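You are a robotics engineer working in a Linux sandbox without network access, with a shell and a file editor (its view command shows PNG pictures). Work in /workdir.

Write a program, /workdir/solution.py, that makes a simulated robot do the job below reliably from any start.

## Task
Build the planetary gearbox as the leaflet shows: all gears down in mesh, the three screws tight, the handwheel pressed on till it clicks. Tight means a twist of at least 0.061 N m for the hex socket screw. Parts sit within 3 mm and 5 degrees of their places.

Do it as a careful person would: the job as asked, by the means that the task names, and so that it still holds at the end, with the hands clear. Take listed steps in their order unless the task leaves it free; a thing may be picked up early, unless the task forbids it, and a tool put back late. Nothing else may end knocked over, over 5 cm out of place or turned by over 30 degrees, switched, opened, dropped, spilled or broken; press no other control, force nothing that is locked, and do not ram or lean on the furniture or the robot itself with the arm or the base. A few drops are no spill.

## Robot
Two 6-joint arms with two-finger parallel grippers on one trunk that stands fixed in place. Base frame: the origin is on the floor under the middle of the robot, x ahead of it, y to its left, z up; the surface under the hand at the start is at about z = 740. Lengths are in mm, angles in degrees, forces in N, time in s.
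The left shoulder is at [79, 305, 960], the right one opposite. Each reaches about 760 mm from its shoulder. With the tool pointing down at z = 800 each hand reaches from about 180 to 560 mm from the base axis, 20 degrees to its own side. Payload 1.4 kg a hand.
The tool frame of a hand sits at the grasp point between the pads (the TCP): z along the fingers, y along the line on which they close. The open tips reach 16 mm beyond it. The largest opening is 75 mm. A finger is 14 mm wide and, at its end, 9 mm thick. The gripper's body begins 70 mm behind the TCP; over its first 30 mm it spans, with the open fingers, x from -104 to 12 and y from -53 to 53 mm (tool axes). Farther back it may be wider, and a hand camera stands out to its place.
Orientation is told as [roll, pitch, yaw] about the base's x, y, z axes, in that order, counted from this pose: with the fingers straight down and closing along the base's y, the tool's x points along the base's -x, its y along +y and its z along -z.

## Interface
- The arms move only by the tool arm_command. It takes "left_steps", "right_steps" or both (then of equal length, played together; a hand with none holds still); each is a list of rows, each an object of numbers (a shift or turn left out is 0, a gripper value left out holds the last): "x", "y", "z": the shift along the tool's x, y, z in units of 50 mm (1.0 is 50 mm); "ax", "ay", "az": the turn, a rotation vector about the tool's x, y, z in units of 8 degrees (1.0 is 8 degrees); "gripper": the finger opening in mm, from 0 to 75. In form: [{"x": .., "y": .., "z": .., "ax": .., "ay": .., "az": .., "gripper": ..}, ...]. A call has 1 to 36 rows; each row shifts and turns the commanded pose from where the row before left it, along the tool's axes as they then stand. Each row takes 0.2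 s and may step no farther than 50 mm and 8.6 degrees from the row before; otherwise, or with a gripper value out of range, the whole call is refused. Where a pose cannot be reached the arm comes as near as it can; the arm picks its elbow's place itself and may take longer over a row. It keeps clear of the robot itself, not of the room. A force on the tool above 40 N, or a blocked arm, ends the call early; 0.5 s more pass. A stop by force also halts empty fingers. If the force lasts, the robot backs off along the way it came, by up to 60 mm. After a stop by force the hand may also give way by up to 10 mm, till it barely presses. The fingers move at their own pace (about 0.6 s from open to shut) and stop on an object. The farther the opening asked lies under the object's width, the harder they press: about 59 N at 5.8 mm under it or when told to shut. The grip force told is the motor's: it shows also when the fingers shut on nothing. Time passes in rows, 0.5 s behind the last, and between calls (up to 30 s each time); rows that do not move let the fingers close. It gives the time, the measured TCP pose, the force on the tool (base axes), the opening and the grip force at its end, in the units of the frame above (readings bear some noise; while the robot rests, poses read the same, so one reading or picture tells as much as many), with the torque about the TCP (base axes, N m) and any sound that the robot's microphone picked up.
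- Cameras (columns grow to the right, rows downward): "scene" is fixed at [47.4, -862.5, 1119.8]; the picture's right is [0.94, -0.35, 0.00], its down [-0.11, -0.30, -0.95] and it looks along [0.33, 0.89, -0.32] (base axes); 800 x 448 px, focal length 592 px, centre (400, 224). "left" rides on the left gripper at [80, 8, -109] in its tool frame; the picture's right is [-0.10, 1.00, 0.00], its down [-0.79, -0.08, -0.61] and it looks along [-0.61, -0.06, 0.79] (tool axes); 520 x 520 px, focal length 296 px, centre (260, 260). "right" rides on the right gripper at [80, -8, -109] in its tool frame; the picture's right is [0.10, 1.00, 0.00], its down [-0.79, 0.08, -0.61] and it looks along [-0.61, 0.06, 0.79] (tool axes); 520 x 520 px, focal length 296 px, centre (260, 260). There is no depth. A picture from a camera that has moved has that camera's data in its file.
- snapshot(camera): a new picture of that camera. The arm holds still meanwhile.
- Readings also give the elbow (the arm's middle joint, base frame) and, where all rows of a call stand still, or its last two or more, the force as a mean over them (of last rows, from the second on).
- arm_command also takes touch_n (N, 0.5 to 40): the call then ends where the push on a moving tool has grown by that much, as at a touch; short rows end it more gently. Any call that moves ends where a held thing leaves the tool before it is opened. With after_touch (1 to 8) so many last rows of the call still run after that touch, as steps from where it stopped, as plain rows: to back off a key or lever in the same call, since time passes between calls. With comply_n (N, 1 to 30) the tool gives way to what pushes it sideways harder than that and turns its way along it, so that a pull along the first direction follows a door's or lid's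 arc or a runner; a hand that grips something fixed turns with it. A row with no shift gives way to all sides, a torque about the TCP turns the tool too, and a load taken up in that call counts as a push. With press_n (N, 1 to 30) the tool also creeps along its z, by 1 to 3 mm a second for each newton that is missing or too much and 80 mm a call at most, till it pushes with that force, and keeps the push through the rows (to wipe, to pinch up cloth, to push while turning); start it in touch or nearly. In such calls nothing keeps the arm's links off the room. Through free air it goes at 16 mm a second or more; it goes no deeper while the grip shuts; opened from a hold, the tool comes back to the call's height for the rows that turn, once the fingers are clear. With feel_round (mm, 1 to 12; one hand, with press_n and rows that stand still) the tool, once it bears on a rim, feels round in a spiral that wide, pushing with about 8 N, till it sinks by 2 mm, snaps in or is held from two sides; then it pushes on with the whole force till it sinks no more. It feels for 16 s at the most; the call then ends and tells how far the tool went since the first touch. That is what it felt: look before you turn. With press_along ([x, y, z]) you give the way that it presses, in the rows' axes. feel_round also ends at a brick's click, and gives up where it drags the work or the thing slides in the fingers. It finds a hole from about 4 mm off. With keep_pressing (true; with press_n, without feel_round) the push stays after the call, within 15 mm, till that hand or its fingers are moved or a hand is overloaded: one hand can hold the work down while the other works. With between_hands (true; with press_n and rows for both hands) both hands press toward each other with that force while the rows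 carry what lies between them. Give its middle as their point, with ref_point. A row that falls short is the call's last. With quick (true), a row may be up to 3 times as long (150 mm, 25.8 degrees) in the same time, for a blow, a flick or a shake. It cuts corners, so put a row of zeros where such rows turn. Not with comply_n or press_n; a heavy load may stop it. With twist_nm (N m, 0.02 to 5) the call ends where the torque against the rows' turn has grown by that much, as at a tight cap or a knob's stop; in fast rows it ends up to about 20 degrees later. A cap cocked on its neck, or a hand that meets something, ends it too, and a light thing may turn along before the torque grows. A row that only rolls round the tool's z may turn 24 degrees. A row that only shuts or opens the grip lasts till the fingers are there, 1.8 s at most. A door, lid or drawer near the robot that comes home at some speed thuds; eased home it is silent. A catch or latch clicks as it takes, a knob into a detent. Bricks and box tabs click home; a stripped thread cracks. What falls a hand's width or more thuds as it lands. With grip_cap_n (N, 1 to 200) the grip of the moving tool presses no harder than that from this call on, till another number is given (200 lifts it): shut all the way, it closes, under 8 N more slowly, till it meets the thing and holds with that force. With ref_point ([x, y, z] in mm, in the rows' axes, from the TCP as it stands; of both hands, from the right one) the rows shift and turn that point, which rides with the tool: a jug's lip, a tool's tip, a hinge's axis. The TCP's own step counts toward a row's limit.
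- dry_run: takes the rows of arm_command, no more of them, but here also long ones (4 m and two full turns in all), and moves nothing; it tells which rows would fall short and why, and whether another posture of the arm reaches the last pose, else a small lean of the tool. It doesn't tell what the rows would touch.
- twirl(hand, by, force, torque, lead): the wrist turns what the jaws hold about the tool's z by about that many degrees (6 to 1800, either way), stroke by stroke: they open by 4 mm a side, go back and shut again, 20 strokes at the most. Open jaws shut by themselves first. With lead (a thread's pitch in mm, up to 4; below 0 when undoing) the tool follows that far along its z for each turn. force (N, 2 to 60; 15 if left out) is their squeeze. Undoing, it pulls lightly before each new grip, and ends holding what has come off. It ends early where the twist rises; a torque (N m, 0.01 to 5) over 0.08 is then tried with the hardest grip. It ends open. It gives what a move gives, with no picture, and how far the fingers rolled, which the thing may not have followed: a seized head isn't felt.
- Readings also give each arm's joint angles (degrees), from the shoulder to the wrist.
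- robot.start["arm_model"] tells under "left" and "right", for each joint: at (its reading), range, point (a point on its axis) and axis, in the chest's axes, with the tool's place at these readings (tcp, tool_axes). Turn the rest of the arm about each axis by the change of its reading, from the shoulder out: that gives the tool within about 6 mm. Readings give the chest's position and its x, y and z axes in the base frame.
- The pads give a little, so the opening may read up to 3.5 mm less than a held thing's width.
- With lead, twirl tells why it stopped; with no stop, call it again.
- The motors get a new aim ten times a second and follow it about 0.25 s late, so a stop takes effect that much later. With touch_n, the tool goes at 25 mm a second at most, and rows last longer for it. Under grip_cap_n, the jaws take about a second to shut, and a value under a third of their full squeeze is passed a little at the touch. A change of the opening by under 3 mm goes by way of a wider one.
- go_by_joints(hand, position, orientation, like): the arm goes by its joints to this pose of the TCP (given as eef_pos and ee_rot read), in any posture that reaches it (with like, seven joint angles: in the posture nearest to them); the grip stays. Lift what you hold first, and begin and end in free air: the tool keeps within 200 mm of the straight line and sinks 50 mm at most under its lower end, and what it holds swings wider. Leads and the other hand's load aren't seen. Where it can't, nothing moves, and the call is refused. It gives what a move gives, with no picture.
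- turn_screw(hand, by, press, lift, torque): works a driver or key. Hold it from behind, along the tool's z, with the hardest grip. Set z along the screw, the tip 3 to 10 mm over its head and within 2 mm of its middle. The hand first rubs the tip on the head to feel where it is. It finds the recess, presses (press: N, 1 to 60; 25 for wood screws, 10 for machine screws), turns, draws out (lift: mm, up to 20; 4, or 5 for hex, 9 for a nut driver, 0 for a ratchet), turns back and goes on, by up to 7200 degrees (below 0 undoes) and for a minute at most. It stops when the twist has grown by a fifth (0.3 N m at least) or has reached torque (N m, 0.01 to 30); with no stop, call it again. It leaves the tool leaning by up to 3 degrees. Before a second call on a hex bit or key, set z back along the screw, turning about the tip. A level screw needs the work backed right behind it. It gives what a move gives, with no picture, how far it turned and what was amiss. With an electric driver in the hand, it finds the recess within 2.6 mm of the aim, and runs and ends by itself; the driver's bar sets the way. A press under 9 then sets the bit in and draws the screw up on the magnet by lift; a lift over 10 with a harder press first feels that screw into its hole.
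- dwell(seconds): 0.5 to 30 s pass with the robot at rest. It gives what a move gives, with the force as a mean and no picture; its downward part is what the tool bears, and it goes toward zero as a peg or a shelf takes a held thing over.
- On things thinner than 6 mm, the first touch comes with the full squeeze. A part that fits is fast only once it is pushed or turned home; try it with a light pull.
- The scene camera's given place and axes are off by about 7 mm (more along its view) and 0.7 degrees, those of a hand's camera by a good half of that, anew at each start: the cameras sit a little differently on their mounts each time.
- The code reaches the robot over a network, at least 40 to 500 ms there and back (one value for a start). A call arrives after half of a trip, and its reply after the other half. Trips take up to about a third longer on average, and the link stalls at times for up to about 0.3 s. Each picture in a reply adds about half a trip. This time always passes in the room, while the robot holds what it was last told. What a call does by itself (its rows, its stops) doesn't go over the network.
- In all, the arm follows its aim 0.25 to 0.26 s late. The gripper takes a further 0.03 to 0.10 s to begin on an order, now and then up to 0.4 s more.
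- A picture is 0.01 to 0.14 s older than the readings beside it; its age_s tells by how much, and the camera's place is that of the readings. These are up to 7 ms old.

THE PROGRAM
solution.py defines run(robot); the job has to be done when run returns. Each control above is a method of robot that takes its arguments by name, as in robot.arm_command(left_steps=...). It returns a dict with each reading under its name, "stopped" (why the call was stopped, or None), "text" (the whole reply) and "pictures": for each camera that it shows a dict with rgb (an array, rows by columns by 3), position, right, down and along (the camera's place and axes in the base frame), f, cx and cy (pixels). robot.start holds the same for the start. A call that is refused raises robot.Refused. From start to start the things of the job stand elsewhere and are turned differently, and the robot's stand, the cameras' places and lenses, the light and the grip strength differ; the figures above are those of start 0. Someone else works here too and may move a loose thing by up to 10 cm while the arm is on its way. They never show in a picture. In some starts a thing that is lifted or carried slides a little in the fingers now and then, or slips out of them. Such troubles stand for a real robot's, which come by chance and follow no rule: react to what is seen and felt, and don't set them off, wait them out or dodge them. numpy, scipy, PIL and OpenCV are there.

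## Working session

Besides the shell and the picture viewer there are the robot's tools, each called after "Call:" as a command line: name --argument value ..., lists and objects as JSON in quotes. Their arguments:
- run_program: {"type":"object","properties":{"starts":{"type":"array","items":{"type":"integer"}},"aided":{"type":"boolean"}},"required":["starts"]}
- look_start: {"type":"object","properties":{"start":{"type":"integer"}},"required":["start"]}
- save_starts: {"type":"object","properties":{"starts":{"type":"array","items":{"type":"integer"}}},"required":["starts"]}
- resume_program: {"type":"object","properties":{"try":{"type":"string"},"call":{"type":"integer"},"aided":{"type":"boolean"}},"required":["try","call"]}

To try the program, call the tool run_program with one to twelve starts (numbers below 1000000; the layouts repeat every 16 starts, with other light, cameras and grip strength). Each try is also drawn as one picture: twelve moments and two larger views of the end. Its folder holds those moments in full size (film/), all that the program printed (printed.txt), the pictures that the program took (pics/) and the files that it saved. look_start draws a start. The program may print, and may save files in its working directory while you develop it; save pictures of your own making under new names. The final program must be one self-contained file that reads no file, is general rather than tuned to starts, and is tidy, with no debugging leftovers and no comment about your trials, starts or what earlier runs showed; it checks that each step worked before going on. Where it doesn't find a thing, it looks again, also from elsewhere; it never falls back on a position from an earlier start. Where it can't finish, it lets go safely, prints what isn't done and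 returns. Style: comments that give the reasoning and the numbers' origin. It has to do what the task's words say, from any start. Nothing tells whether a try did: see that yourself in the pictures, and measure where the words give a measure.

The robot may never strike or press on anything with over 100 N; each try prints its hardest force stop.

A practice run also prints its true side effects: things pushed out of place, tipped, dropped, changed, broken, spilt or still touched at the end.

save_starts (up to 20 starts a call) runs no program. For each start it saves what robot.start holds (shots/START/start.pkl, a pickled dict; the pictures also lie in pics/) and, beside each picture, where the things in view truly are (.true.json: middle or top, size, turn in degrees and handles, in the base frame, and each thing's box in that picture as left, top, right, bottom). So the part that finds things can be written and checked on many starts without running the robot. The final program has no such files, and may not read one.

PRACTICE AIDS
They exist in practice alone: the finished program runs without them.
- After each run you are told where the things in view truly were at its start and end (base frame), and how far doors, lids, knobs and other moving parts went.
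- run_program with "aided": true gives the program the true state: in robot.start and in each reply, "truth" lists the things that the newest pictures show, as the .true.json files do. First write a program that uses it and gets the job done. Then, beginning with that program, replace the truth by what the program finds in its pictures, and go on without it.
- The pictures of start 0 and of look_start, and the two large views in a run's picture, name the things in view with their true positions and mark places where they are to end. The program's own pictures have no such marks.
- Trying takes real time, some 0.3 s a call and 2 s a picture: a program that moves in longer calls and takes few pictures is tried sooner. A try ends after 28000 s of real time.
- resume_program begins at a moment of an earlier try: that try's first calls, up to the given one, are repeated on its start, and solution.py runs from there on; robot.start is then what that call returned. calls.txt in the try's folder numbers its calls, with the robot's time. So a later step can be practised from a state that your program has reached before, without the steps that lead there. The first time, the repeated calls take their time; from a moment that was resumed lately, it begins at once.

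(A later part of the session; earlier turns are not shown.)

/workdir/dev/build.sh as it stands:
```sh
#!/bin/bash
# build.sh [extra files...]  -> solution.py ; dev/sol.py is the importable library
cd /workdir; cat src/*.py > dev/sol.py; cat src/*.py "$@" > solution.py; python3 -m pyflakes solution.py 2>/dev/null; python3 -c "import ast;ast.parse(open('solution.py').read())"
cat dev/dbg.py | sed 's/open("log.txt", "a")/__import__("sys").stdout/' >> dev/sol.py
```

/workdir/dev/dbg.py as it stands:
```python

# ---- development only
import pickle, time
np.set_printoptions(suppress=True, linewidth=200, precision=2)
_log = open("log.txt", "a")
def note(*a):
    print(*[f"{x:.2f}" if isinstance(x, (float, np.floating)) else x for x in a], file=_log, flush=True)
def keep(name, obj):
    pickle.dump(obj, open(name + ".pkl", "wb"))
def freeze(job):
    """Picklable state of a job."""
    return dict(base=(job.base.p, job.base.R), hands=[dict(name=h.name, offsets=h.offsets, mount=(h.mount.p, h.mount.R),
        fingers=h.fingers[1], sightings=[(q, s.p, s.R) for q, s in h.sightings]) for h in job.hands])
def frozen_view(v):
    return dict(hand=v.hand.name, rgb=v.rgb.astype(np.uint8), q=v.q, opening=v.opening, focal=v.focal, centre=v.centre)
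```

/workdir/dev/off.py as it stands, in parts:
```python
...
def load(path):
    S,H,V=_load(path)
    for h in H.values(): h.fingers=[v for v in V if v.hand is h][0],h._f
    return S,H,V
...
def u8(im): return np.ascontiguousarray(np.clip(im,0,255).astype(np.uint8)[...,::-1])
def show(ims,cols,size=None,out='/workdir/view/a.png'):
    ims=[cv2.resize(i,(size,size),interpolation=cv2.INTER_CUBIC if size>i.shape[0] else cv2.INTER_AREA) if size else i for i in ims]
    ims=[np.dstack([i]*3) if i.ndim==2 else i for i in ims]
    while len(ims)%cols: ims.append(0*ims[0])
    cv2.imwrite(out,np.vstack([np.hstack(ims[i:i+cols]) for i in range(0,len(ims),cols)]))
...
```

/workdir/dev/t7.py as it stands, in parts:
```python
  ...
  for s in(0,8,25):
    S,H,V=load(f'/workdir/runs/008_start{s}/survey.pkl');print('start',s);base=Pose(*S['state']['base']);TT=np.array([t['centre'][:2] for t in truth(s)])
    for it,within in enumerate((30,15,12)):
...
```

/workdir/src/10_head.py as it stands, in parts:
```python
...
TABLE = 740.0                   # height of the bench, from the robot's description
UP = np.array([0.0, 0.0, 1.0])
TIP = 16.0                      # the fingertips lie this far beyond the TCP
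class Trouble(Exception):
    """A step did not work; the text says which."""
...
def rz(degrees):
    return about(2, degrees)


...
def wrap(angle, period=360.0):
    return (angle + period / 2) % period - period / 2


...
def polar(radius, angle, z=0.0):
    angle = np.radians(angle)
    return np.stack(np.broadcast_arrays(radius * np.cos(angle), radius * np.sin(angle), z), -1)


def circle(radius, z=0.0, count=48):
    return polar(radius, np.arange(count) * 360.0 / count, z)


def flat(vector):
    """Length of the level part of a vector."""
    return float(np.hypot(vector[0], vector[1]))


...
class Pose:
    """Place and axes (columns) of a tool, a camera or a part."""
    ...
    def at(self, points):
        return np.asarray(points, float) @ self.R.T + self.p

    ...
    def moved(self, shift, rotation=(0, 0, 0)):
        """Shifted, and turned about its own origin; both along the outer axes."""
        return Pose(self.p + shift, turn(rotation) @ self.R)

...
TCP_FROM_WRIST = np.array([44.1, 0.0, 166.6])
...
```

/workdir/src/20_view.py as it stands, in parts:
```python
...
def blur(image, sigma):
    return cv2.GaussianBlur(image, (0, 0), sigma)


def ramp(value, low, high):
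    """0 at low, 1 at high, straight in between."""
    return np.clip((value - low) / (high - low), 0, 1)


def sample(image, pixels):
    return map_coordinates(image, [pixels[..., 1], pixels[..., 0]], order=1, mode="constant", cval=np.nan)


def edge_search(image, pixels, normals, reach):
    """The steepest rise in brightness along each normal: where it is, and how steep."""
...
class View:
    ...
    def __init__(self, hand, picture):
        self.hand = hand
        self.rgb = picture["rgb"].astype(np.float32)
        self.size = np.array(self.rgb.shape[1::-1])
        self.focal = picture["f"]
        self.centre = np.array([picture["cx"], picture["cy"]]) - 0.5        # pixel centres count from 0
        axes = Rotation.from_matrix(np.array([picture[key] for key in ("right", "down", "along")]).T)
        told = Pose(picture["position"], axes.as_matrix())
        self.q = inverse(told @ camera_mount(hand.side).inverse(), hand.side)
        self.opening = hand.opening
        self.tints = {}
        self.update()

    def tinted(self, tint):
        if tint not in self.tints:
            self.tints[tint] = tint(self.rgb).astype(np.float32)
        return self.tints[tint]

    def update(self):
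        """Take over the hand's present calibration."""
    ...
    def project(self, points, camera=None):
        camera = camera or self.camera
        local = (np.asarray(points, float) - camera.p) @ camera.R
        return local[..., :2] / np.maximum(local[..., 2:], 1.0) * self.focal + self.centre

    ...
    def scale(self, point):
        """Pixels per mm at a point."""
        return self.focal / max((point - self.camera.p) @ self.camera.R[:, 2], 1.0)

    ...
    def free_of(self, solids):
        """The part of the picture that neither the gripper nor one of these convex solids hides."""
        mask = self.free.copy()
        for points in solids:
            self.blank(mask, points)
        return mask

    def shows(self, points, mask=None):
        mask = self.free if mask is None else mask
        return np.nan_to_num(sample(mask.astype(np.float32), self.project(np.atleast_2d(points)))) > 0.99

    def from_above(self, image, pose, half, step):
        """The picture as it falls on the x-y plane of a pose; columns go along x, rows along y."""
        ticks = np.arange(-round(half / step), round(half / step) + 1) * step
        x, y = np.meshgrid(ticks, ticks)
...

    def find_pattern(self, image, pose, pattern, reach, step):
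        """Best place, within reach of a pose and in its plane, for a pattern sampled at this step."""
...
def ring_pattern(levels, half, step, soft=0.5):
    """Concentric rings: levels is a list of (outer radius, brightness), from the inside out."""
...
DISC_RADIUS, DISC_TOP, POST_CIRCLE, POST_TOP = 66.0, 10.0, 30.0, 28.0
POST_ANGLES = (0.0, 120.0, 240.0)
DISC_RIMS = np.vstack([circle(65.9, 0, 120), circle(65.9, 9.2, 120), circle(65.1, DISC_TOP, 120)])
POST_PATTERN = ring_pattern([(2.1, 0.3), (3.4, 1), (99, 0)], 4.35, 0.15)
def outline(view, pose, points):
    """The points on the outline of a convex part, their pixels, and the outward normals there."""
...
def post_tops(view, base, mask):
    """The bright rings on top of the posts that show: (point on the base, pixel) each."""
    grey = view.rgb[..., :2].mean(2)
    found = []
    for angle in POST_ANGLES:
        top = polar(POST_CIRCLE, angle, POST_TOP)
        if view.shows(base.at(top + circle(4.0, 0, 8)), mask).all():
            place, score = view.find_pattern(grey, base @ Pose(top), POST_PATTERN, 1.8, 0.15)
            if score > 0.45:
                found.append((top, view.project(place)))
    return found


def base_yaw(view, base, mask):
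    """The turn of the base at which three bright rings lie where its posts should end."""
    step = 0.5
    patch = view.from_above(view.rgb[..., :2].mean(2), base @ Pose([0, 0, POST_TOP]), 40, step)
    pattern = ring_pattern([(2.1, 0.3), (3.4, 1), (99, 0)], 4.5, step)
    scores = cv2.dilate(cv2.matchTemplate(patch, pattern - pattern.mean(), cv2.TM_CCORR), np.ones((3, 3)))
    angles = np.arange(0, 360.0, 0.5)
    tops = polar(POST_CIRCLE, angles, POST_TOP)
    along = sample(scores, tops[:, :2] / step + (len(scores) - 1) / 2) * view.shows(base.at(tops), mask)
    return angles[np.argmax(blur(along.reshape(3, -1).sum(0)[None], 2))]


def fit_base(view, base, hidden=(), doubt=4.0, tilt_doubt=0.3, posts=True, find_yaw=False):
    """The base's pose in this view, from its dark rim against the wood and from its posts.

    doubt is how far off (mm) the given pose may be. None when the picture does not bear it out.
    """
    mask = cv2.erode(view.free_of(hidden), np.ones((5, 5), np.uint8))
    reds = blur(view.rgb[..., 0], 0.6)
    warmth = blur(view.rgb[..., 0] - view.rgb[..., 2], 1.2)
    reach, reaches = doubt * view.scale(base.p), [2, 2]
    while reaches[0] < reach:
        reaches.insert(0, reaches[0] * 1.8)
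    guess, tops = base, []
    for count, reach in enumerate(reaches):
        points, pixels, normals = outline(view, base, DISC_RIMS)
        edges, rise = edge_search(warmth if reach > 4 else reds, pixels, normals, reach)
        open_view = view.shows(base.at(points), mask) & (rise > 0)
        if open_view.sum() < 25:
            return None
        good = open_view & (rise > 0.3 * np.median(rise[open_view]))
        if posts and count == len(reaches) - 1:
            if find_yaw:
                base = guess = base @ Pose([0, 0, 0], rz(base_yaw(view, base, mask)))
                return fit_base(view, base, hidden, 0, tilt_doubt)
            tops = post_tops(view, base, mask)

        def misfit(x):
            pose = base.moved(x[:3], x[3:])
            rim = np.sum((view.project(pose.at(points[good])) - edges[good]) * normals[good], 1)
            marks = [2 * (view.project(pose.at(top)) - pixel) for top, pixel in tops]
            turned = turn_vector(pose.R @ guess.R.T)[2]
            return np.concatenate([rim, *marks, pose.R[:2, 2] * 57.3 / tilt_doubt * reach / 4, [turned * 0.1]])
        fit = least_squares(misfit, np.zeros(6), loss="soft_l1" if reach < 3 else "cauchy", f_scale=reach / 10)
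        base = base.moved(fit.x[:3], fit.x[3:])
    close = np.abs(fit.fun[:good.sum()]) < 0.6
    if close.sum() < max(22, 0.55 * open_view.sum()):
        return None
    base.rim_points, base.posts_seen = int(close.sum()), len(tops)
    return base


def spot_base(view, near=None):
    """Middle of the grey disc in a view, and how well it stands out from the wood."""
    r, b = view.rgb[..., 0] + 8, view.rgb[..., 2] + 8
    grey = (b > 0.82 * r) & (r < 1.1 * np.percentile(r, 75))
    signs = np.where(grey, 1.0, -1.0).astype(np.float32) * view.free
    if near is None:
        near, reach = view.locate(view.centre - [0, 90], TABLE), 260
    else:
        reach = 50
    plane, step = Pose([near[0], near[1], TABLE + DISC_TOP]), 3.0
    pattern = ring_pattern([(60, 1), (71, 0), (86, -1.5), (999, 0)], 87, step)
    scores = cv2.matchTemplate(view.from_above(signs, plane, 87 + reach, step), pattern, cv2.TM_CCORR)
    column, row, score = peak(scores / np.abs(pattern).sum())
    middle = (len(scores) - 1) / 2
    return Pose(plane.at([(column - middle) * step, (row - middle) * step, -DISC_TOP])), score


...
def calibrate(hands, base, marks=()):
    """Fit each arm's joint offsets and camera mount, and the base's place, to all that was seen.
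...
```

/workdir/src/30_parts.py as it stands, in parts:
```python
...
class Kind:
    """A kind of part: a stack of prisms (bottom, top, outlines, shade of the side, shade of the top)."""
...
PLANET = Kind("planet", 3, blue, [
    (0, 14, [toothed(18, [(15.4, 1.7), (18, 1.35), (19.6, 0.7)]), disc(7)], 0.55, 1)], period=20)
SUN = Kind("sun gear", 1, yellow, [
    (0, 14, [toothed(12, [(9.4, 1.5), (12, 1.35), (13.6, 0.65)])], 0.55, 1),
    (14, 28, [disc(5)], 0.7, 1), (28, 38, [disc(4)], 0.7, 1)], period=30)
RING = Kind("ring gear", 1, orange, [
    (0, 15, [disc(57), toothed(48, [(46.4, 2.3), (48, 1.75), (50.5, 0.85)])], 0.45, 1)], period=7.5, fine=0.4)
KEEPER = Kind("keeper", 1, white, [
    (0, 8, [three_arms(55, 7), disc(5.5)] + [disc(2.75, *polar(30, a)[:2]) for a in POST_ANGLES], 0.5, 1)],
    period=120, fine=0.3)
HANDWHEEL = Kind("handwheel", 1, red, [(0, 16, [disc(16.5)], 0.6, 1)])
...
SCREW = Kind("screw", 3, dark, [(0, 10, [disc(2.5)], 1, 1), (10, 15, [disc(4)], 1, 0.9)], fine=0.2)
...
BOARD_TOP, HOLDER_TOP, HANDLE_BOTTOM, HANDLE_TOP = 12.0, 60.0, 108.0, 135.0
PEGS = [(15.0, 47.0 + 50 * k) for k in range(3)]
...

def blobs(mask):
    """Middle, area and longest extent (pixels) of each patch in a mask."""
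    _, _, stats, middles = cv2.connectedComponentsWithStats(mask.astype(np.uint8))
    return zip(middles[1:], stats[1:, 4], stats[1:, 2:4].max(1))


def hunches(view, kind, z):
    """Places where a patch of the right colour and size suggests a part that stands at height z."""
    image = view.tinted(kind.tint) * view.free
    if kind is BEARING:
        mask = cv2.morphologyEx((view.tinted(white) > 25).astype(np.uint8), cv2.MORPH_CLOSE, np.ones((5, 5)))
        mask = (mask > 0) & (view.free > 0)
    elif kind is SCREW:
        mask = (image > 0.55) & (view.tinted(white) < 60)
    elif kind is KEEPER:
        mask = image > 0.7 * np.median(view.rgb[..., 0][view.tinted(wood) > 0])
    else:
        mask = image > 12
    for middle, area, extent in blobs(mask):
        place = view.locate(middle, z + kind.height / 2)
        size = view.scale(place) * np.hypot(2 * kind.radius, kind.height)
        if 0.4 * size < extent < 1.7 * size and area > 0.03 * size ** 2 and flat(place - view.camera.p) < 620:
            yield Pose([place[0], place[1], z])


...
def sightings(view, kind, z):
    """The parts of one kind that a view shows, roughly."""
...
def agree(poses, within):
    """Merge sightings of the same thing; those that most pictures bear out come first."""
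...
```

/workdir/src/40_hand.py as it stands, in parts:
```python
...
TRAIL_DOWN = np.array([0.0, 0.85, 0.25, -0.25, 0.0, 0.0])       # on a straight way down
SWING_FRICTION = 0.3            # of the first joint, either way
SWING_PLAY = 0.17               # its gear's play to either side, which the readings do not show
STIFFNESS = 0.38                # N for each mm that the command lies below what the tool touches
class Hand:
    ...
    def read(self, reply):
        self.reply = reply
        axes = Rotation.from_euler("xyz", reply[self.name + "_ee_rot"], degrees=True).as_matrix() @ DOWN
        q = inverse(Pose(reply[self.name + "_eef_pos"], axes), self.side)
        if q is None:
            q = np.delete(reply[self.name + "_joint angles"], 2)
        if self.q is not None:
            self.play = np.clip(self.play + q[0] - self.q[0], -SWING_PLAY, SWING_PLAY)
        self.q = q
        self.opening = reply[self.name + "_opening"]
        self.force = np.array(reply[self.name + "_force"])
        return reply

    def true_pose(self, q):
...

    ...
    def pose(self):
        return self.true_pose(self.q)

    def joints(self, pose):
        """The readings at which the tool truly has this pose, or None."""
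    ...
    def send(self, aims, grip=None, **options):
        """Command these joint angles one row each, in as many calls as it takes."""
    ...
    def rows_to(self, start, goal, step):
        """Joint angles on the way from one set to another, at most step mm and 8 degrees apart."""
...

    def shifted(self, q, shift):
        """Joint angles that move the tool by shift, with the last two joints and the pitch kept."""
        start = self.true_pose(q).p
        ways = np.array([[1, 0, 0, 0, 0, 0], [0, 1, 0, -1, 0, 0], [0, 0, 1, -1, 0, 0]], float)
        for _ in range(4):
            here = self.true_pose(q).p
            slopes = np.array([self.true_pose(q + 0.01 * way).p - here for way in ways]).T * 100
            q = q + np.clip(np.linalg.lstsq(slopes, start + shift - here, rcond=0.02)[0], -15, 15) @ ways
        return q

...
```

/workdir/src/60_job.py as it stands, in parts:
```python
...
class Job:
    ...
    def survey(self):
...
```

```bash
cd /workdir
python3 - <<'E'
s=open('src/40_hand.py').read()
a=s.index("    def shifted(")
s=s[:a]+'''    def toward(self, q, place):
        """Joint angles like q, but with the TCP at this place; the last two joints and the pitch are kept."""
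        ways = np.array([[0, 0, 0, 0, 0, 0], [1, 0, 0, 0, 0, 0], [0, 1, 0, -1, 0, 0], [0, 0, 1, -1, 0, 0]], float)
        for _ in range(5):
            places = self.true_pose(q + 0.01 * ways).p
            slopes = (places[1:] - places[0]).T * 100
            q = q + np.clip(np.linalg.lstsq(slopes, place - places[0], rcond=0.02)[0], -15, 15) @ ways[1:]
        return q

    def lifted(self, q, height):
        return self.toward(q, self.true_pose(q).p + UP * height)

    def sink(self, goal, push=0.0, step=4.0, fresh=False, grip=None, rest=1):
        """Move to a pose that lies mainly below, and there press with push (N) on what is in the way.

        Only on a steady way down is the joints' trailing the same each time, so all fine corrections
        are made on the way down. fresh tells that the last move was of another kind.
        """
        wanted = self.joints(goal)
        if wanted is None:
            raise Trouble("a place is out of reach")
        aim = self.aim.copy()
        for joint in (4, 5):
            # The wrist's last joints stick and slip, so small errors are left to the other joints.
            error = wanted[joint] - self.q[joint]
            if abs(error) > (0.3 if fresh else 0.8):
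                aim[joint] = wanted[joint] + np.sign(error) * WRIST_FRICTION
            else:
                wanted[joint] = self.q[joint]
        if not fresh:
            wanted[3] += np.sum(self.q[1:4] - wanted[1:4])
        wanted = self.toward(wanted, goal.p)
        aim[1:4] = wanted[1:4] + (TRAIL_DOWN if fresh else self.aim - self.q)[1:4]
        # The first joint stands still on the way down and has to be brought over its friction and play.
        swing = wanted[0] - self.q[0]
        aim[0] = self.q[0]
        if abs(swing) > 0.03:
            aim[0] += swing + np.sign(swing) * (SWING_FRICTION + SWING_PLAY) - self.play
        start = self.aim.copy()
        start[[0, 4, 5]] += np.clip(aim - start, -2, 2)[[0, 4, 5]]
        aims = self.rows_to(start, aim, step)
        if push:
            aims += self.rows_to(aim, self.lifted(aim, -push / STIFFNESS), step)
        return self.send(aims + aims[-1:] * rest, grip)

    def rise(self, height, step=10.0, grip=None):
        """Go straight up from where the tool stands."""
        level = self.aim.copy()
        level[1:4] = self.q[1:4] + TRAIL_UP[1:4]
        aims = self.rows_to(self.aim, level, 15.0)
        return self.send(aims + self.rows_to(level, self.lifted(level, height), step), grip)
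'''
s=s.replace('''SWING_FRICTION = 0.3 ''','''TRAIL_UP = np.array([0.0, -0.8, -0.85, 0.6, 0.0, 0.0])
WRIST_FRICTION = 0.4
SWING_FRICTION = 0.3 ''')
open('src/40_hand.py','w').write(s)
E
cat > src/50_room.py <<'E'

# ---------------------------------------------------------------- free room

def along_line(corners, spacing):
    """Points on a chain of straight lines, at most spacing apart."""
    corners = np.array(corners, float)
    return np.vstack([np.linspace(a, b, 2 + int(np.linalg.norm(b - a) / spacing)) for a, b in zip(corners, corners[1:])])


def gripper_points(opening):
    """Points on the gripper's underside in the tool frame (from the description and from pictures)."""
    points = []
    for sign in (1, -1):
        for tip, knee, root in ((0, 0, 0), (7, 10, 25)):
            edge = [(7, root, -53), (7, knee, -18), (6, tip, TIP), (-6, tip, TIP), (-21, tip, -1), (-62, knee, -38),
                    (-100, knee, -66)]
            points.append((along_line(edge, 5) + [0, opening / 2, 0]) * [1, sign, 1])
    for z in (-68, -100):
        points.append(along_line([(12, -50, z), (12, 50, z), (-104, 50, z), (-104, -50, z), (12, -50, z)], 10))
    points.append(along_line([(-45, -50, -68), (-45, 50, -68)], 10))
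    points.append(circle(90, -150, 36) - [TCP_FROM_WRIST[0], 0, 0])                 # the wrist's motor
    for y in (-18, 0, 18):                                                          # the camera on its bar
        points.append(along_line([(10, y / 2, -117), (64, y, -117), (80, y, -106), (96, y, -122)], 8))
    return np.vstack(points)


class Room:
    """What stands on the bench, as upright blocks with rounded corners, and the leaflets behind them."""

    def __init__(self, backdrop):
        self.backdrop = backdrop
        self.blocks = []

    def add(self, pose, top, radius=0.0, at=(0, 0), half=(0, 0), hollow=-1e3):
        """A block in the frame of a pose: a box of these half sizes, grown by radius, with a round hollow."""
        self.blocks.append([*pose.at([*at, top]), np.radians(pose.yaw), *half, radius, hollow])

    def add_part(self, kind, pose):
        if kind is KEEPER:
            for angle in POST_ANGLES:
                self.add(pose @ Pose([0, 0, 0], rz(angle)), kind.height, 7, (24, 0), (24, 0))
        elif kind is RING:
            self.add(pose, kind.height, kind.radius, hollow=46)
        elif kind is SUN:
            self.add(pose, 14, kind.radius)
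            self.add(pose, kind.height, 5)
        else:
            self.add(pose, kind.height, kind.radius)

    def add_base(self, base):
        self.add(base, DISC_TOP, DISC_RADIUS)
        self.add(base, POST_TOP, 3)
        for angle in POST_ANGLES:
            self.add(base, POST_TOP, 4, polar(POST_CIRCLE, angle)[:2])

    def add_board(self, board):
        self.add(board, BOARD_TOP, 0, (-7, 70), (48, 104))
        self.add(board, HOLDER_TOP, 10.5)
        self.add(board, HANDLE_TOP, 0, half=(36, 10))
        for peg in PEGS:
            self.add(board, 18, 6, peg)
            self.add(board, 25, 3.5, peg)

    def gaps(self, points, floor=0.0):
        """Distance from each point to the nearest thing that is higher than floor; below 0 inside it."""
        blocks = np.array([block for block in self.blocks if block[2] > floor + 0.5])
        x, y, top, yaw, half_x, half_y, radius, hollow = blocks.T
        dx, dy = points[:, :1] - x, points[:, 1:2] - y
        u = np.abs(dx * np.cos(yaw) + dy * np.sin(yaw)) - half_x
        v = np.abs(dy * np.cos(yaw) - dx * np.sin(yaw)) - half_y
        beside = np.hypot(np.maximum(u, 0), np.maximum(v, 0)) + np.minimum(np.maximum(u, v), 0) - radius
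        beside, above = np.maximum(beside, hollow - np.hypot(dx, dy)), points[:, 2:] - top
        gaps = np.hypot(np.maximum(beside, 0), np.maximum(above, 0)) + np.minimum(np.maximum(beside, above), 0)
        # The leaflets lean back by about 32 degrees from the upright.
        before = np.interp(points[:, 1], *self.backdrop) - points[:, 0]
        return np.minimum(gaps.min(1), 0.85 * before + 0.53 * (points[:, 2] - TABLE))

    def clearance(self, tool, opening, floor=0.0):
        """How free a gripper is at this pose. Its upper parts are less well known and must keep farther off."""
        points = gripper_points(opening)
        return float(np.min(self.gaps(tool.at(points), floor) - 5 * ramp(points[:, 2], -20, -60)))


def find_backdrop(views):
    """Where the white leaflets begin behind the parts: x for each y along the bench."""
    step, middle = 5.0, Pose([600, 0, TABLE])
    paper = bench = 0
    for view in views:
        near = view.from_above(view.free.astype(np.float32), middle, 700, step) > 0.99
        sheet = view.tinted(white) > 0.9 * np.median(view.rgb[..., 0][view.tinted(wood) > 0])
        paper = paper + near * view.from_above(sheet.astype(np.float32), middle, 700, step)
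        bench = bench + near * view.from_above(view.tinted(wood), middle, 700, step)
    ticks = (np.arange(len(paper)) - len(paper) // 2) * step
    sheets = (paper > bench) & (ticks + middle.p[0] > 400) & (np.abs(ticks[:, None]) < 700)
    sheets = cv2.morphologyEx(sheets.astype(np.uint8), cv2.MORPH_CLOSE, np.ones((5, 5)))
    sheets = cv2.morphologyEx(sheets, cv2.MORPH_OPEN, np.ones((15, 7)))         # wider than any part
    front = np.where(sheets.any(1), ticks[np.argmax(sheets, 1)] + middle.p[0], 1200.0)
    return ticks, cv2.erode(front[:, None], np.ones((5, 1)))[:, 0] - 5
E
python3 - <<'E'
s=open('/workdir/src/60_job.py').read()
s+='''
    def take_stock(self):
        """Find the loose parts, the board and the leaflets; parts seen from several places refine the calibration."""
        seen = {kind: [pose for view in self.views for pose in sightings(view, kind, TABLE)]
                for kind in (SUN, PLANET, RING, KEEPER, HANDWHEEL, SCREW)}
        marks = [[(pose.view, pose.at([0, 0, kind.height / 2])) for pose in best.group if pose.share > 0.8]
                 for kind in seen for best in agree(seen[kind], 30)[:kind.count]]
        self.base = calibrate(self.hands, self.base, [mark for mark in marks if len(mark) > 1])
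        for view in self.views:
            view.update()
'''
open('/workdir/src/60_job.py','w').write(s)
E
cat > dev/r1.py <<'E'
def run(robot):
    cv2.setNumThreads(1)
    job = Job(robot); t=time.process_time()
    job.survey()
    keep("survey", dict(state=freeze(job), views=[frozen_view(v) for v in job.views]))
    print([len(h.sightings) for h in job.hands], 'cpu', time.process_time()-t)
E
dev/build.sh dev/dbg.py dev/r1.py; cd dev; cat > t8.py <<'E'
from off import *
S,H,V=load(f'/workdir/runs/008_start8/survey.pkl')
show([u8(V[i].rgb)[::-1,::-1] for i in (8,9,10,15)],4,300)
E
python3 t8.py
```

```text
(no output)
```

View /workdir/view/a.png

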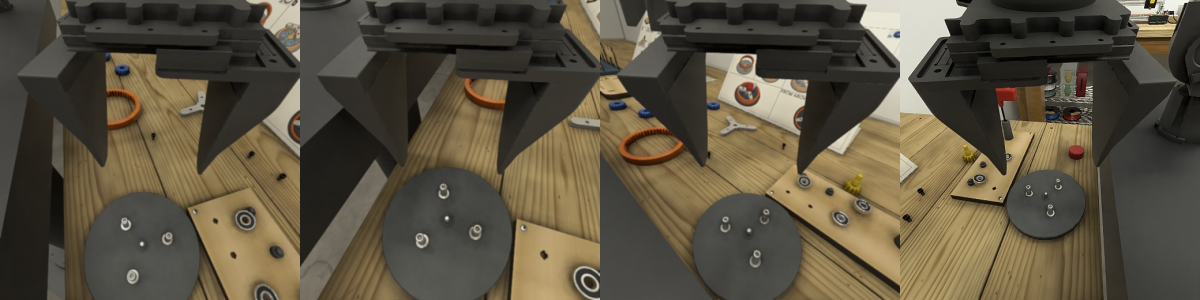

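```bash
cd /workdir/dev; cat > t8.py <<'E'
from off import *
S,H,V=load(f'/workdir/runs/008_start8/survey.pkl');B=Pose(*S['state']['base'])
for i in (7,8,9,10,15):
    v=V[i];b,sc=spot_base(v,B.p);print(i,b.p-B.p,round(sc,2),end=' ')
    for g,d in((b,10),(B,10),(B,4)):
        f=fit_base(v,g,doubt=d,tilt_doubt=3,find_yaw=True);print('|',None if f is None else (f.rim_points,f.posts_seen,f.p-B.p),end='')
    print()
E
python3 t8.py
```

```text
7 [6.32 1.44 0.  ] 0.79 | (63, 3, array([ 0.7 ,  0.06, -0.68]))| (61, 3, array([ 0.66,  0.07, -0.67]))| (61, 3, array([ 0.66,  0.07, -0.67]))
8 [4.07 6.24 0.  ] 0.83 | (54, 1, array([2.54, 1.76, 2.28]))| (51, 0, array([3.29, 1.69, 4.31]))| (54, 0, array([3.36, 1.71, 4.3 ]))
9 [5.27 5.02 0.  ] 0.87 | None| (57, 3, array([2.67, 2.59, 0.21]))| (57, 3, array([2.67, 2.6 , 0.21]))
10 [8.25 0.23 0.  ] 0.84 | None| (56, 3, array([ 2.5 , -0.11, -0.24]))| (56, 3, array([ 2.5, -0.1, -0.3]))
15 [ 0.81 -1.5   0.  ] 0.98 | (84, 1, array([-0.4 ,  0.47,  3.54]))| (79, 1, array([-0.37,  0.4 ,  3.42]))| (85, 1, array([-0.3 ,  0.75,  3.9 ]))
```

```bash
cd /workdir/dev; cat > t8.py <<'E'
from off import *
ims=[]
for s,idx in((8,(4,6,7,8,9,15,16)),(0,(5,6,7,9,10)),(25,(6,7,9,10))):
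  S,H,V=load(f'/workdir/runs/008_start{s}/survey.pkl');B=Pose(*S['state']['base'])
  for i in idx:
    v=V[i];f=fit_base(v,B,doubt=4,tilt_doubt=.5,posts=False)
    for a in POST_ANGLES:
        P=f@Pose(polar(30,a,28));g=v.rgb[...,:2].mean(2);pl,sc=v.find_pattern(g,P,POST_PATTERN,1.8,.15)
        c=v.project(P.p);im=cv2.getRectSubPix(u8(v.rgb),(32,32),(float(c[0]),float(c[1]-3)))[::-1,::-1];im=cv2.resize(im,(128,128),interpolation=cv2.INTER_CUBIC)
        cv2.putText(im,f"{sc:.2f} {flat(pl-P.p):.1f}",(2,122),0,.45,(0,255,255),1);ims.append(im)
show(ims,12)
E
python3 t8.py
```

```text
Traceback (most recent call last):
  File "/workdir/dev/t8.py", line 8, in <module>
    P=f@Pose(polar(30,a,28));g=v.rgb[...,:2].mean(2);pl,sc=v.find_pattern(g,P,POST_PATTERN,1.8,.15)
      ~^~~~~~~~~~~~~~~~~~~~~
TypeError: unsupported operand type(s) for @: 'NoneType' and 'Pose'
```

View /workdir/view/a.png

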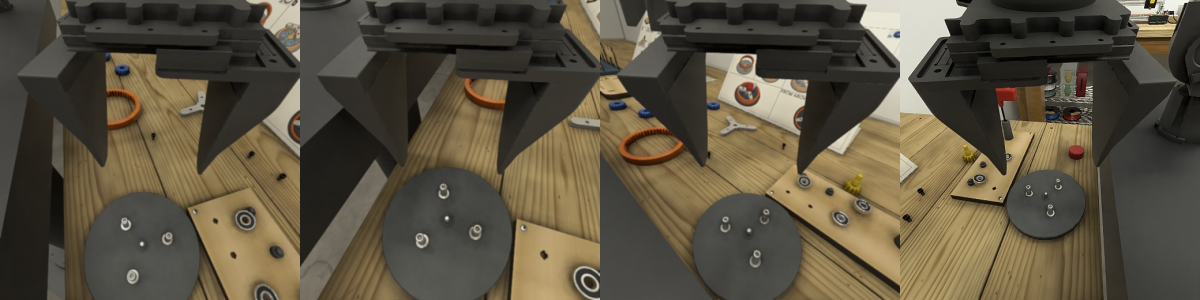

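```bash
cd /workdir && python3 - <<'E'
s=open('src/20_view.py').read()
a=s.index("def fit_base(");b=s.index("def spot_base(")
s=s[:a]+'''def fit_base(view, base, hidden=(), doubt=4.0, tilt_doubt=0.3, posts=True, find_yaw=False):
    """The base's pose in this view, from its grey rim against the wood and from its posts.

    doubt is how far off (mm) the given pose may be. None when the picture does not bear it out.
    """
    mask = cv2.erode(view.free_of(hidden), np.ones((5, 5), np.uint8))
    reds = blur(view.rgb[..., 0], 0.6)
    warmth = blur(view.rgb[..., 0] - view.rgb[..., 2], 1.2)
    reaches = [2, 2]
    while reaches[0] < doubt * view.scale(base.p):
        reaches.insert(0, reaches[0] * 1.6)
    guess, tops = base, []
    for count, reach in enumerate(reaches):
        points, pixels, normals = outline(view, base, DISC_RIMS)
        edges, rise = edge_search(warmth if reach > 4 else reds, pixels, normals, reach)
        # Only an edge with the base's grey inside and wood outside is its rim.
        inside, outside = (np.nan_to_num(sample(reds, edges + k * normals)) for k in (-2.5, 2.5))
        cool, warm = (np.nan_to_num(sample(warmth, edges + k * normals)) for k in (-3, 3))
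        good = view.shows(base.at(points), mask) & (rise > 0) & (warm > cool + 0.12 * outside)
        if good.sum() < 20:
            return None
        good &= (rise > 0.3 * np.median(rise[good])) & (inside > 0.6 * np.median(inside[good]))
        if posts and count == len(reaches) - 1:
            if find_yaw:
                return fit_base(view, base @ Pose([0, 0, 0], rz(base_yaw(view, base, mask))), hidden, 2, tilt_doubt)
            tops = post_tops(view, base, mask)

        def misfit(x):
            pose = base.moved(x[:3], x[3:])
            rim = np.sum((view.project(pose.at(points[good])) - edges[good]) * normals[good], 1)
            marks = [2 * (view.project(pose.at(top)) - pixel) for top, pixel in tops]
            expected = [*pose.R[:2, 2] * 57.3 / tilt_doubt, (pose.p[2] - guess.p[2]) / doubt, x[5] / 5]
            return np.concatenate([rim, *marks, np.array(expected) * reach / 4])

        def loss(squares):
            """Stray edges count little; what is expected of the pose always counts in full."""
            grown = 1 + np.where(np.arange(len(squares)) < len(squares) - 4, squares, 0)
            return np.array([np.where(grown > 1, np.log(grown), squares), 1 / grown, (grown > 1) * -1 / grown ** 2])
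        fit = least_squares(misfit, np.zeros(6), loss=loss, f_scale=reach / 5)
        base = base.moved(fit.x[:3], fit.x[3:])
    close = np.abs(fit.fun[:good.sum()]) < 0.6
    if close.sum() < max(20, 0.7 * good.sum()):
        return None
    base.rim_points, base.posts_seen = int(close.sum()), len(tops)
    return base


'''+s[b:]
open('src/20_view.py','w').write(s)
E
dev/build.sh dev/dbg.py dev/r1.py; cd dev; python3 t8.py
```

```text
(no output)
```

View /workdir/view/a.png

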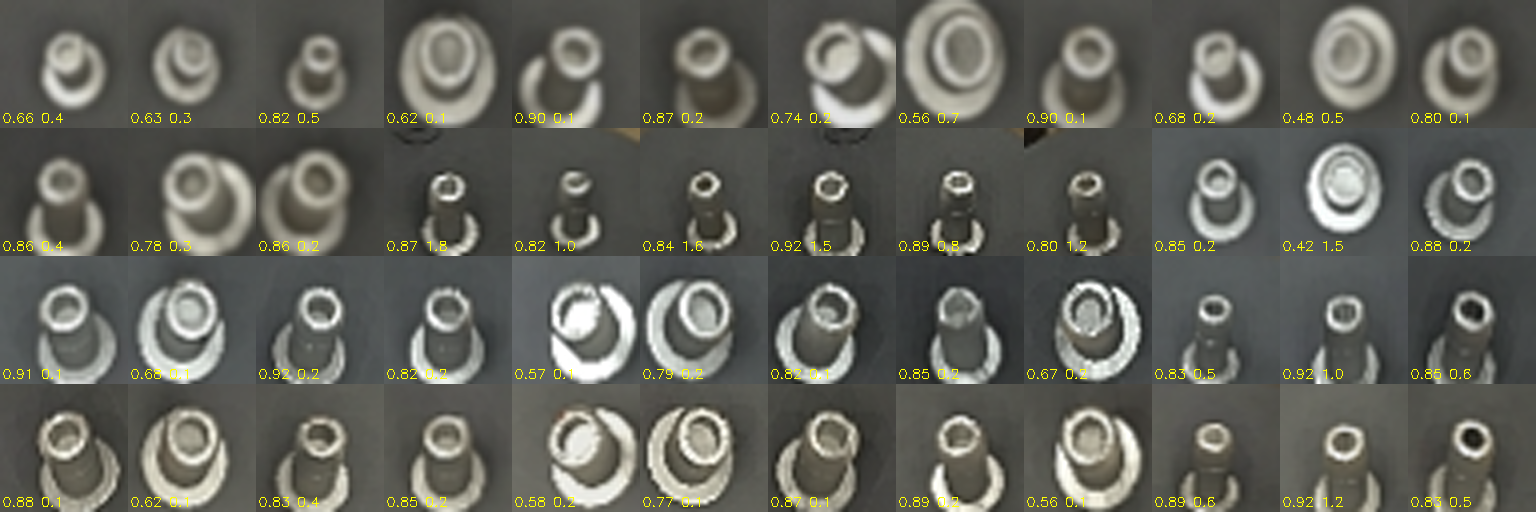

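```bash
cd /workdir && python3 - <<'E'
s=open('src/20_view.py').read()
a=s.index("def base_yaw(");b=s.index("def fit_base(")
s=s[:a]+'''def base_yaw(view, base, mask):
    """The turn of the base at which bright rings lie where its posts should begin and end."""
    step, angles, along = 0.5, np.arange(0, 360.0, 0.5), 0
    for z, levels in ((POST_TOP, [(2.1, 0.3), (3.4, 1), (99, 0)]), (DISC_TOP, [(4, 0.5), (6, 1), (99, 0)])):
        patch = view.from_above(view.rgb[..., :2].mean(2), base @ Pose([0, 0, z]), 43, step)
        scores = cv2.matchTemplate(patch, ring_pattern(levels, levels[1][0] + 1.5, step), cv2.TM_CCOEFF_NORMED)
        rings = polar(POST_CIRCLE, angles, z)
        scores = sample(cv2.dilate(scores, np.ones((5, 5))), rings[:, :2] / step + (len(scores) - 1) / 2)
        along = along + scores * view.shows(base.at(rings), mask)
    return angles[np.argmax(blur(np.tile(along.reshape(3, -1).sum(0), 3)[None], 3)[0, 240:480])]


'''+s[b:]
s=s.replace("POST_PATTERN, 1.8, 0.15)","POST_PATTERN, 2.1, 0.15)")
open('src/20_view.py','w').write(s)
E
dev/build.sh dev/dbg.py dev/r1.py; cd dev; cat > t8.py <<'E'
from off import *
for s in(8,0,25,12):
  S,H,V=load(f'/workdir/runs/008_start{s}/survey.pkl');B=Pose(*S['state']['base']);o=''
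  for i,v in enumerate(V):
    b,sc=spot_base(v,B.p)
    if sc<.45: continue
    f=fit_base(v,b,doubt=10,tilt_doubt=3,find_yaw=True)
    o+=f' {i}:'+('-' if f is None else f"{f.rim_points},{f.posts_seen},{np.linalg.norm(f.p-B.p):.0f},{wrap(f.yaw-B.yaw,120):.0f}")
  print(o)
E
python3 t8.py
```

```text
 0:- 1:73,3,5,-2 2:86,3,2,0 3:55,3,3,0 4:82,3,1,0 5:64,3,1,-0 6:71,3,1,-0 7:62,3,1,0 8:61,3,2,0 9:65,3,4,0 10:65,3,2,-0 11:52,2,3,1 15:67,3,3,-0 16:65,3,3,0 17:63,3,3,1 18:64,3,2,0 19:59,3,2,0 20:55,3,3,0 21:68,3,3,0
 0:46,1,5,-1 2:93,3,4,-0 3:105,3,2,0 4:107,3,1,0 5:88,2,1,-0 6:110,3,1,-0 7:84,3,1,0 8:73,2,1,0 9:83,3,1,0 10:94,3,2,-0 14:71,3,3,-2 15:104,3,1,-0 16:92,3,1,-0 17:82,3,1,-0 18:84,3,1,0 19:96,3,1,0 20:106,3,1,0 21:106,3,2,-0
 0:88,3,5,-1 1:54,3,9,-0 2:48,1,4,-4 3:70,2,2,-0 4:119,3,2,0 5:101,2,2,-0 6:118,3,2,0 7:88,3,2,0 8:100,2,2,0 9:113,3,2,0 10:112,3,1,-0 13:66,1,10,4 15:111,3,2,-0 16:101,3,1,-0 17:84,3,1,0 18:94,3,1,0 19:93,3,2,-0 20:79,3,1,-0 21:112,3,2,0
 2:67,3,9,-0 4:90,2,2,-0 5:56,0,5,2 6:47,1,3,-2 7:91,3,2,-0 8:102,3,1,-0 9:94,3,1,-0 10:98,3,1,-0 11:76,3,1,0 12:87,3,1,0 13:104,3,1,0 14:107,3,1,-0
```

```bash
cd /workdir && python3 - <<'E'
s=open('src/40_hand.py').read()
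s=s.replace('''        if self.q is not None:
            self.play = np.clip(self.play + q[0] - self.q[0], -SWING_PLAY, SWING_PLAY)
        self.q = q
''','''        if self.q is not None:
            self.play = np.clip(q[0] - self.q[0], -SWING_PLAY, SWING_PLAY)
        q[0] -= self.play
        self.q = q
''')
s=s.replace('''        aim[0] = self.q[0]
        if abs(swing) > 0.03:
            aim[0] += swing + np.sign(swing) * (SWING_FRICTION + SWING_PLAY) - self.play
''','''        aim[0] = wanted[0] + np.sign(swing) * (SWING_FRICTION + SWING_PLAY) if abs(swing) > 0.03 else self.q[0] + self.play
''')
open('src/40_hand.py','w').write(s)
s=open('src/20_view.py').read()
s=s.replace('''hand.side)
        self.opening = hand.opening''','''hand.side)
        self.q[0] -= hand.play
        self.opening = hand.opening''')
open('src/20_view.py','w').write(s)
s=open('src/50_room.py').read()
a=s.index("def find_backdrop(")
s=s[:a]+'''class Bench:
    """A map of where the views show bare wood, and where the white leaflets begin behind the parts."""
    STEP, MIDDLE, HALF = 5.0, Pose([600, 0, TABLE]), 700

    def __init__(self, views):
        def laid_flat(view, mask):
            return view.from_above(mask.astype(np.float32) * view.free, self.MIDDLE, self.HALF, self.STEP)
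        seen = sum(laid_flat(view, view.free) for view in views)
        self.wood = sum(laid_flat(view, view.tinted(wood)) for view in views) / np.maximum(seen, 1)
        paper = sum(laid_flat(view, view.tinted(white) > 0.9 * wood_level(view)) for view in views)
        ticks = np.arange(len(seen)) * self.STEP - self.HALF
        sheets = (paper > self.wood * seen) & (ticks + self.MIDDLE.p[0] > 400)
        sheets = cv2.morphologyEx(sheets.astype(np.uint8), cv2.MORPH_CLOSE, np.ones((5, 5)))
        sheets = cv2.morphologyEx(sheets, cv2.MORPH_OPEN, np.ones((15, 7)))         # wider than any part
        front = np.where(sheets.any(1), ticks[np.argmax(sheets, 1)] + self.MIDDLE.p[0], 1200.0)
        self.backdrop = ticks, cv2.erode(front[:, None], np.ones((5, 1)))[:, 0] - self.STEP

    def bare(self, points):
        return np.nan_to_num(sample(self.wood, (points[..., :2] - self.MIDDLE.p[:2] + self.HALF) / self.STEP))
'''
open('src/50_room.py','w').write(s)
s=open('src/30_parts.py').read()
s=s.replace('''def blobs(mask):''','''def wood_level(view):
    """How bright the bench is in this picture."""
    return float(np.median(np.append(view.rgb[..., 0][view.tinted(wood) > 0], 150)))


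def blobs(mask):''').replace("mask = image > 0.7 * np.median(view.rgb[..., 0][view.tinted(wood) > 0])","mask = image > 0.7 * wood_level(view)")
open('src/30_parts.py','w').write(s)
E
dev/build.sh dev/dbg.py dev/r1.py
```

```text
(no output)
```

Call:
run_program --starts '[32,33,37,44]'

```text
start 32: the program ran to its end; ended at 107 s after 64 calls; force stops 0; side effects: none; picture: runs/009_start32/film.png
truly, at the start (base frame, mm): gearbox base middle [278.0, -87.0, 754.0], turned -42.0 degrees; ball bearing middle [435.0, -194.0, 761.0], turned -90.0 degrees; planet gear middle [556.0, 236.0, 747.0], turned 148.0 degrees; ball bearing middle [412.0, -239.0, 755.0], turned -126.0 degrees; planet gear middle [356.0, 292.0, 747.0], turned -170.0 degrees; ball bearing middle [410.0, -290.0, 755.0], turned -114.0 degrees; planet gear middle [422.0, -78.0, 747.0], turned 123.0 degrees; sun gear middle [510.0, -401.0, 759.0], turned 83.0 degrees; ring gear middle [319.0, 171.0, 747.0], turned -108.0 degrees; three-armed keeper middle [482.0, 54.0, 744.0], turned -51.0 degrees; hex socket screw middle [454.0, -136.0, 747.0], turned 66.0 degrees; hex socket screw middle [467.0, 129.0, 747.0], turned -154.0 degrees; hex socket screw middle [326.0, -407.0, 747.0], turned 27.0 degrees; handwheel middle [310.0, -266.0, 748.0], turned 153.0 degrees; tee handle hex key middle [420.0, -341.0, 813.0], turned 0.0 degrees; planetary gearbox leaflet middle [667.0, -130.0, 873.0], turned -88.0 degrees
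truly, at the end (base frame, mm): gearbox base middle [278.0, -87.0, 754.0], turned -42.0 degrees; ball bearing middle [435.0, -194.0, 761.0], turned -90.0 degrees; planet gear middle [556.0, 236.0, 747.0], turned 148.0 degrees; ball bearing middle [412.0, -239.0, 755.0], turned -126.0 degrees; planet gear middle [356.0, 292.0, 747.0], turned -170.0 degrees; ball bearing middle [410.0, -290.0, 755.0], turned -114.0 degrees; planet gear middle [422.0, -78.0, 747.0], turned 123.0 degrees; sun gear middle [510.0, -401.0, 759.0], turned 83.0 degrees; ring gear middle [319.0, 171.0, 747.0], turned -108.0 degrees; three-armed keeper middle [482.0, 54.0, 744.0], turned -51.0 degrees; hex socket screw middle [454.0, -136.0, 747.0], turned 66.0 degrees; hex socket screw middle [467.0, 129.0, 747.0], turned -154.0 degrees; hex socket screw middle [326.0, -407.0, 747.0], turned 27.0 degrees; handwheel middle [310.0, -266.0, 748.0], turned 153.0 degrees; tee handle hex key middle [420.0, -341.0, 813.0], turned 0.0 degrees; model plinth middle [371.0, 462.0, 749.0], turned -90.0 degrees
[8, 8] cpu 22.435237099

start 33: the program ran to its end; ended at 88 s after 64 calls; force stops 0; side effects: none; picture: runs/009_start33/film.png
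truly, at the start (base frame, mm): gearbox base middle [408.0, -127.0, 754.0], turned -94.0 degrees; ball bearing middle [485.0, -244.0, 761.0], turned -90.0 degrees; planet gear middle [379.0, 258.0, 747.0], turned -116.0 degrees; ball bearing middle [457.0, -285.0, 755.0], turned -86.0 degrees; planet gear middle [575.0, 200.0, 747.0], turned -175.0 degrees; ball bearing middle [470.0, -350.0, 755.0], turned -88.0 degrees; planet gear middle [534.0, 137.0, 747.0], turned 127.0 degrees; sun gear middle [543.0, -255.0, 759.0], turned -139.0 degrees; ring gear middle [350.0, 53.0, 747.0], turned 61.0 degrees; three-armed keeper middle [502.0, 5.0, 744.0], turned -180.0 degrees; hex socket screw middle [530.0, -140.0, 747.0], turned -85.0 degrees; hex socket screw middle [461.0, -450.0, 747.0], turned -52.0 degrees; hex socket screw middle [379.0, -247.0, 747.0], turned -123.0 degrees; handwheel middle [327.0, -299.0, 748.0], turned 128.0 degrees; tee handle hex key middle [470.0, -391.0, 813.0], turned 0.0 degrees; planetary gearbox leaflet middle [711.0, -130.0, 873.0], turned -92.0 degrees
truly, at the end (base frame, mm): gearbox base middle [408.0, -127.0, 754.0], turned -94.0 degrees; ball bearing middle [485.0, -244.0, 761.0], turned -90.0 degrees; planet gear middle [379.0, 258.0, 747.0], turned -116.0 degrees; ball bearing middle [457.0, -285.0, 755.0], turned -86.0 degrees; planet gear middle [575.0, 200.0, 747.0], turned -175.0 degrees; ball bearing middle [470.0, -350.0, 755.0], turned -88.0 degrees; planet gear middle [534.0, 137.0, 747.0], turned 127.0 degrees; sun gear middle [543.0, -255.0, 759.0], turned -139.0 degrees; ring gear middle [350.0, 53.0, 747.0], turned 61.0 degrees; three-armed keeper middle [502.0, 5.0, 744.0], turned -180.0 degrees; hex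 socket screw middle [530.0, -140.0, 747.0], turned -85.0 degrees; hex socket screw middle [461.0, -450.0, 747.0], turned -52.0 degrees; hex socket screw middle [379.0, -247.0, 747.0], turned -123.0 degrees; handwheel middle [327.0, -299.0, 748.0], turned 128.0 degrees; tee handle hex key middle [470.0, -391.0, 813.0], turned 0.0 degrees; model plinth middle [421.0, 412.0, 749.0], turned -90.0 degrees
[8, 7] cpu 14.741651263

start 37: the program ran to its end; ended at 121 s after 64 calls; force stops 0; side effects: none; picture: runs/009_start37/film.png
truly, at the start (base frame, mm): gearbox base middle [308.0, -25.0, 754.0], turned -88.0 degrees; ball bearing middle [411.0, -146.0, 755.0], turned -98.0 degrees; planet gear middle [453.0, 345.0, 747.0], turned 84.0 degrees; ball bearing middle [390.0, -193.0, 755.0], turned -89.0 degrees; planet gear middle [410.0, 268.0, 747.0], turned 50.0 degrees; ball bearing middle [438.0, -222.0, 759.0], turned -85.0 degrees; planet gear middle [464.0, 69.0, 747.0], turned -100.0 degrees; sun gear middle [287.0, -231.0, 759.0], turned -109.0 degrees; ring gear middle [300.0, 152.0, 747.0], turned -96.0 degrees; three-armed keeper middle [469.0, -33.0, 744.0], turned -28.0 degrees; hex socket screw middle [467.0, -134.0, 747.0], turned -132.0 degrees; hex socket screw middle [542.0, -140.0, 747.0], turned 54.0 degrees; hex socket screw middle [404.0, 55.0, 747.0], turned 38.0 degrees; handwheel middle [511.0, -239.0, 748.0], turned 46.0 degrees; tee handle hex key middle [420.0, -291.0, 813.0], turned 0.0 degrees; planetary gearbox leaflet middle [689.0, -50.0, 873.0], turned -83.0 degrees
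truly, at the end (base frame, mm): gearbox base middle [308.0, -25.0, 754.0], turned -88.0 degrees; ball bearing middle [411.0, -146.0, 755.0], turned -98.0 degrees; planet gear middle [453.0, 345.0, 747.0], turned 84.0 degrees; ball bearing middle [390.0, -193.0, 755.0], turned -89.0 degrees; planet gear middle [410.0, 268.0, 747.0], turned 50.0 degrees; ball bearing middle [438.0, -222.0, 759.0], turned -85.0 degrees; planet gear middle [464.0, 69.0, 747.0], turned -100.0 degrees; sun gear middle [287.0, -231.0, 759.0], turned -109.0 degrees; ring gear middle [300.0, 152.0, 747.0], turned -96.0 degrees; three-armed keeper middle [469.0, -33.0, 744.0], turned -28.0 degrees; hex socket screw middle [467.0, -134.0, 747.0], turned -132.0 degrees; hex socket screw middle [542.0, -140.0, 747.0], turned 54.0 degrees; hex socket screw middle [404.0, 55.0, 747.0], turned 38.0 degrees; handwheel middle [511.0, -239.0, 748.0], turned 46.0 degrees; tee handle hex key middle [420.0, -291.0, 813.0], turned 0.0 degrees; model plinth middle [371.0, 512.0, 749.0], turned -90.0 degrees
[8, 8] cpu 20.342439237

start 44: the program ran to its end; ended at 94 s after 64 calls; force stops 0; side effects: none; picture: runs/009_start44/film.png
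truly, at the start (base frame, mm): gearbox base middle [431.0, 49.0, 754.0], turned -88.0 degrees; ball bearing middle [521.0, -92.0, 759.0], turned -86.0 degrees; planet gear middle [580.0, 238.0, 747.0], turned -21.0 degrees; ball bearing middle [518.0, -144.0, 755.0], turned -84.0 degrees; planet gear middle [545.0, 327.0, 747.0], turned 138.0 degrees; ball bearing middle [515.0, -197.0, 755.0], turned -90.0 degrees; planet gear middle [593.0, -2.0, 747.0], turned 107.0 degrees; sun gear middle [453.0, 185.0, 759.0], turned 65.0 degrees; ring gear middle [425.0, 328.0, 747.0], turned -155.0 degrees; three-armed keeper middle [567.0, 115.0, 744.0], turned -30.0 degrees; hex socket screw middle [440.0, -148.0, 747.0], turned 146.0 degrees; hex socket screw middle [536.0, 4.0, 747.0], turned -32.0 degrees; hex socket screw middle [451.0, -186.0, 747.0], turned -147.0 degrees; handwheel middle [359.0, -124.0, 748.0], turned -49.0 degrees; model plinth middle [471.0, 562.0, 749.0], turned -90.0 degrees; shoulder rib middle [387.0, 809.0, 776.0], turned -90.0 degrees
truly, at the end (base frame, mm): gearbox base middle [431.0, 49.0, 754.0], turned -88.0 degrees; ball bearing middle [521.0, -92.0, 759.0], turned -86.0 degrees; planet gear middle [580.0, 238.0, 747.0], turned -21.0 degrees; ball bearing middle [518.0, -144.0, 755.0], turned -84.0 degrees; planet gear middle [545.0, 327.0, 747.0], turned 138.0 degrees; ball bearing middle [515.0, -197.0, 755.0], turned -90.0 degrees; planet gear middle [593.0, -2.0, 747.0], turned 107.0 degrees; sun gear middle [453.0, 185.0, 759.0], turned 65.0 degrees; ring gear middle [425.0, 328.0, 747.0], turned -155.0 degrees; three-armed keeper middle [567.0, 115.0, 744.0], turned -30.0 degrees; hex socket screw middle [440.0, -148.0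, 747.0], turned 146.0 degrees; hex socket screw middle [536.0, 4.0, 747.0], turned -32.0 degrees; hex socket screw middle [451.0, -186.0, 747.0], turned -147.0 degrees; handwheel middle [359.0, -124.0, 748.0], turned -49.0 degrees; tee handle hex key middle [520.0, -241.0, 813.0], turned 0.0 degrees; model plinth middle [471.0, 562.0, 749.0], turned -90.0 degrees
[7, 8] cpu 17.090886654000002
```

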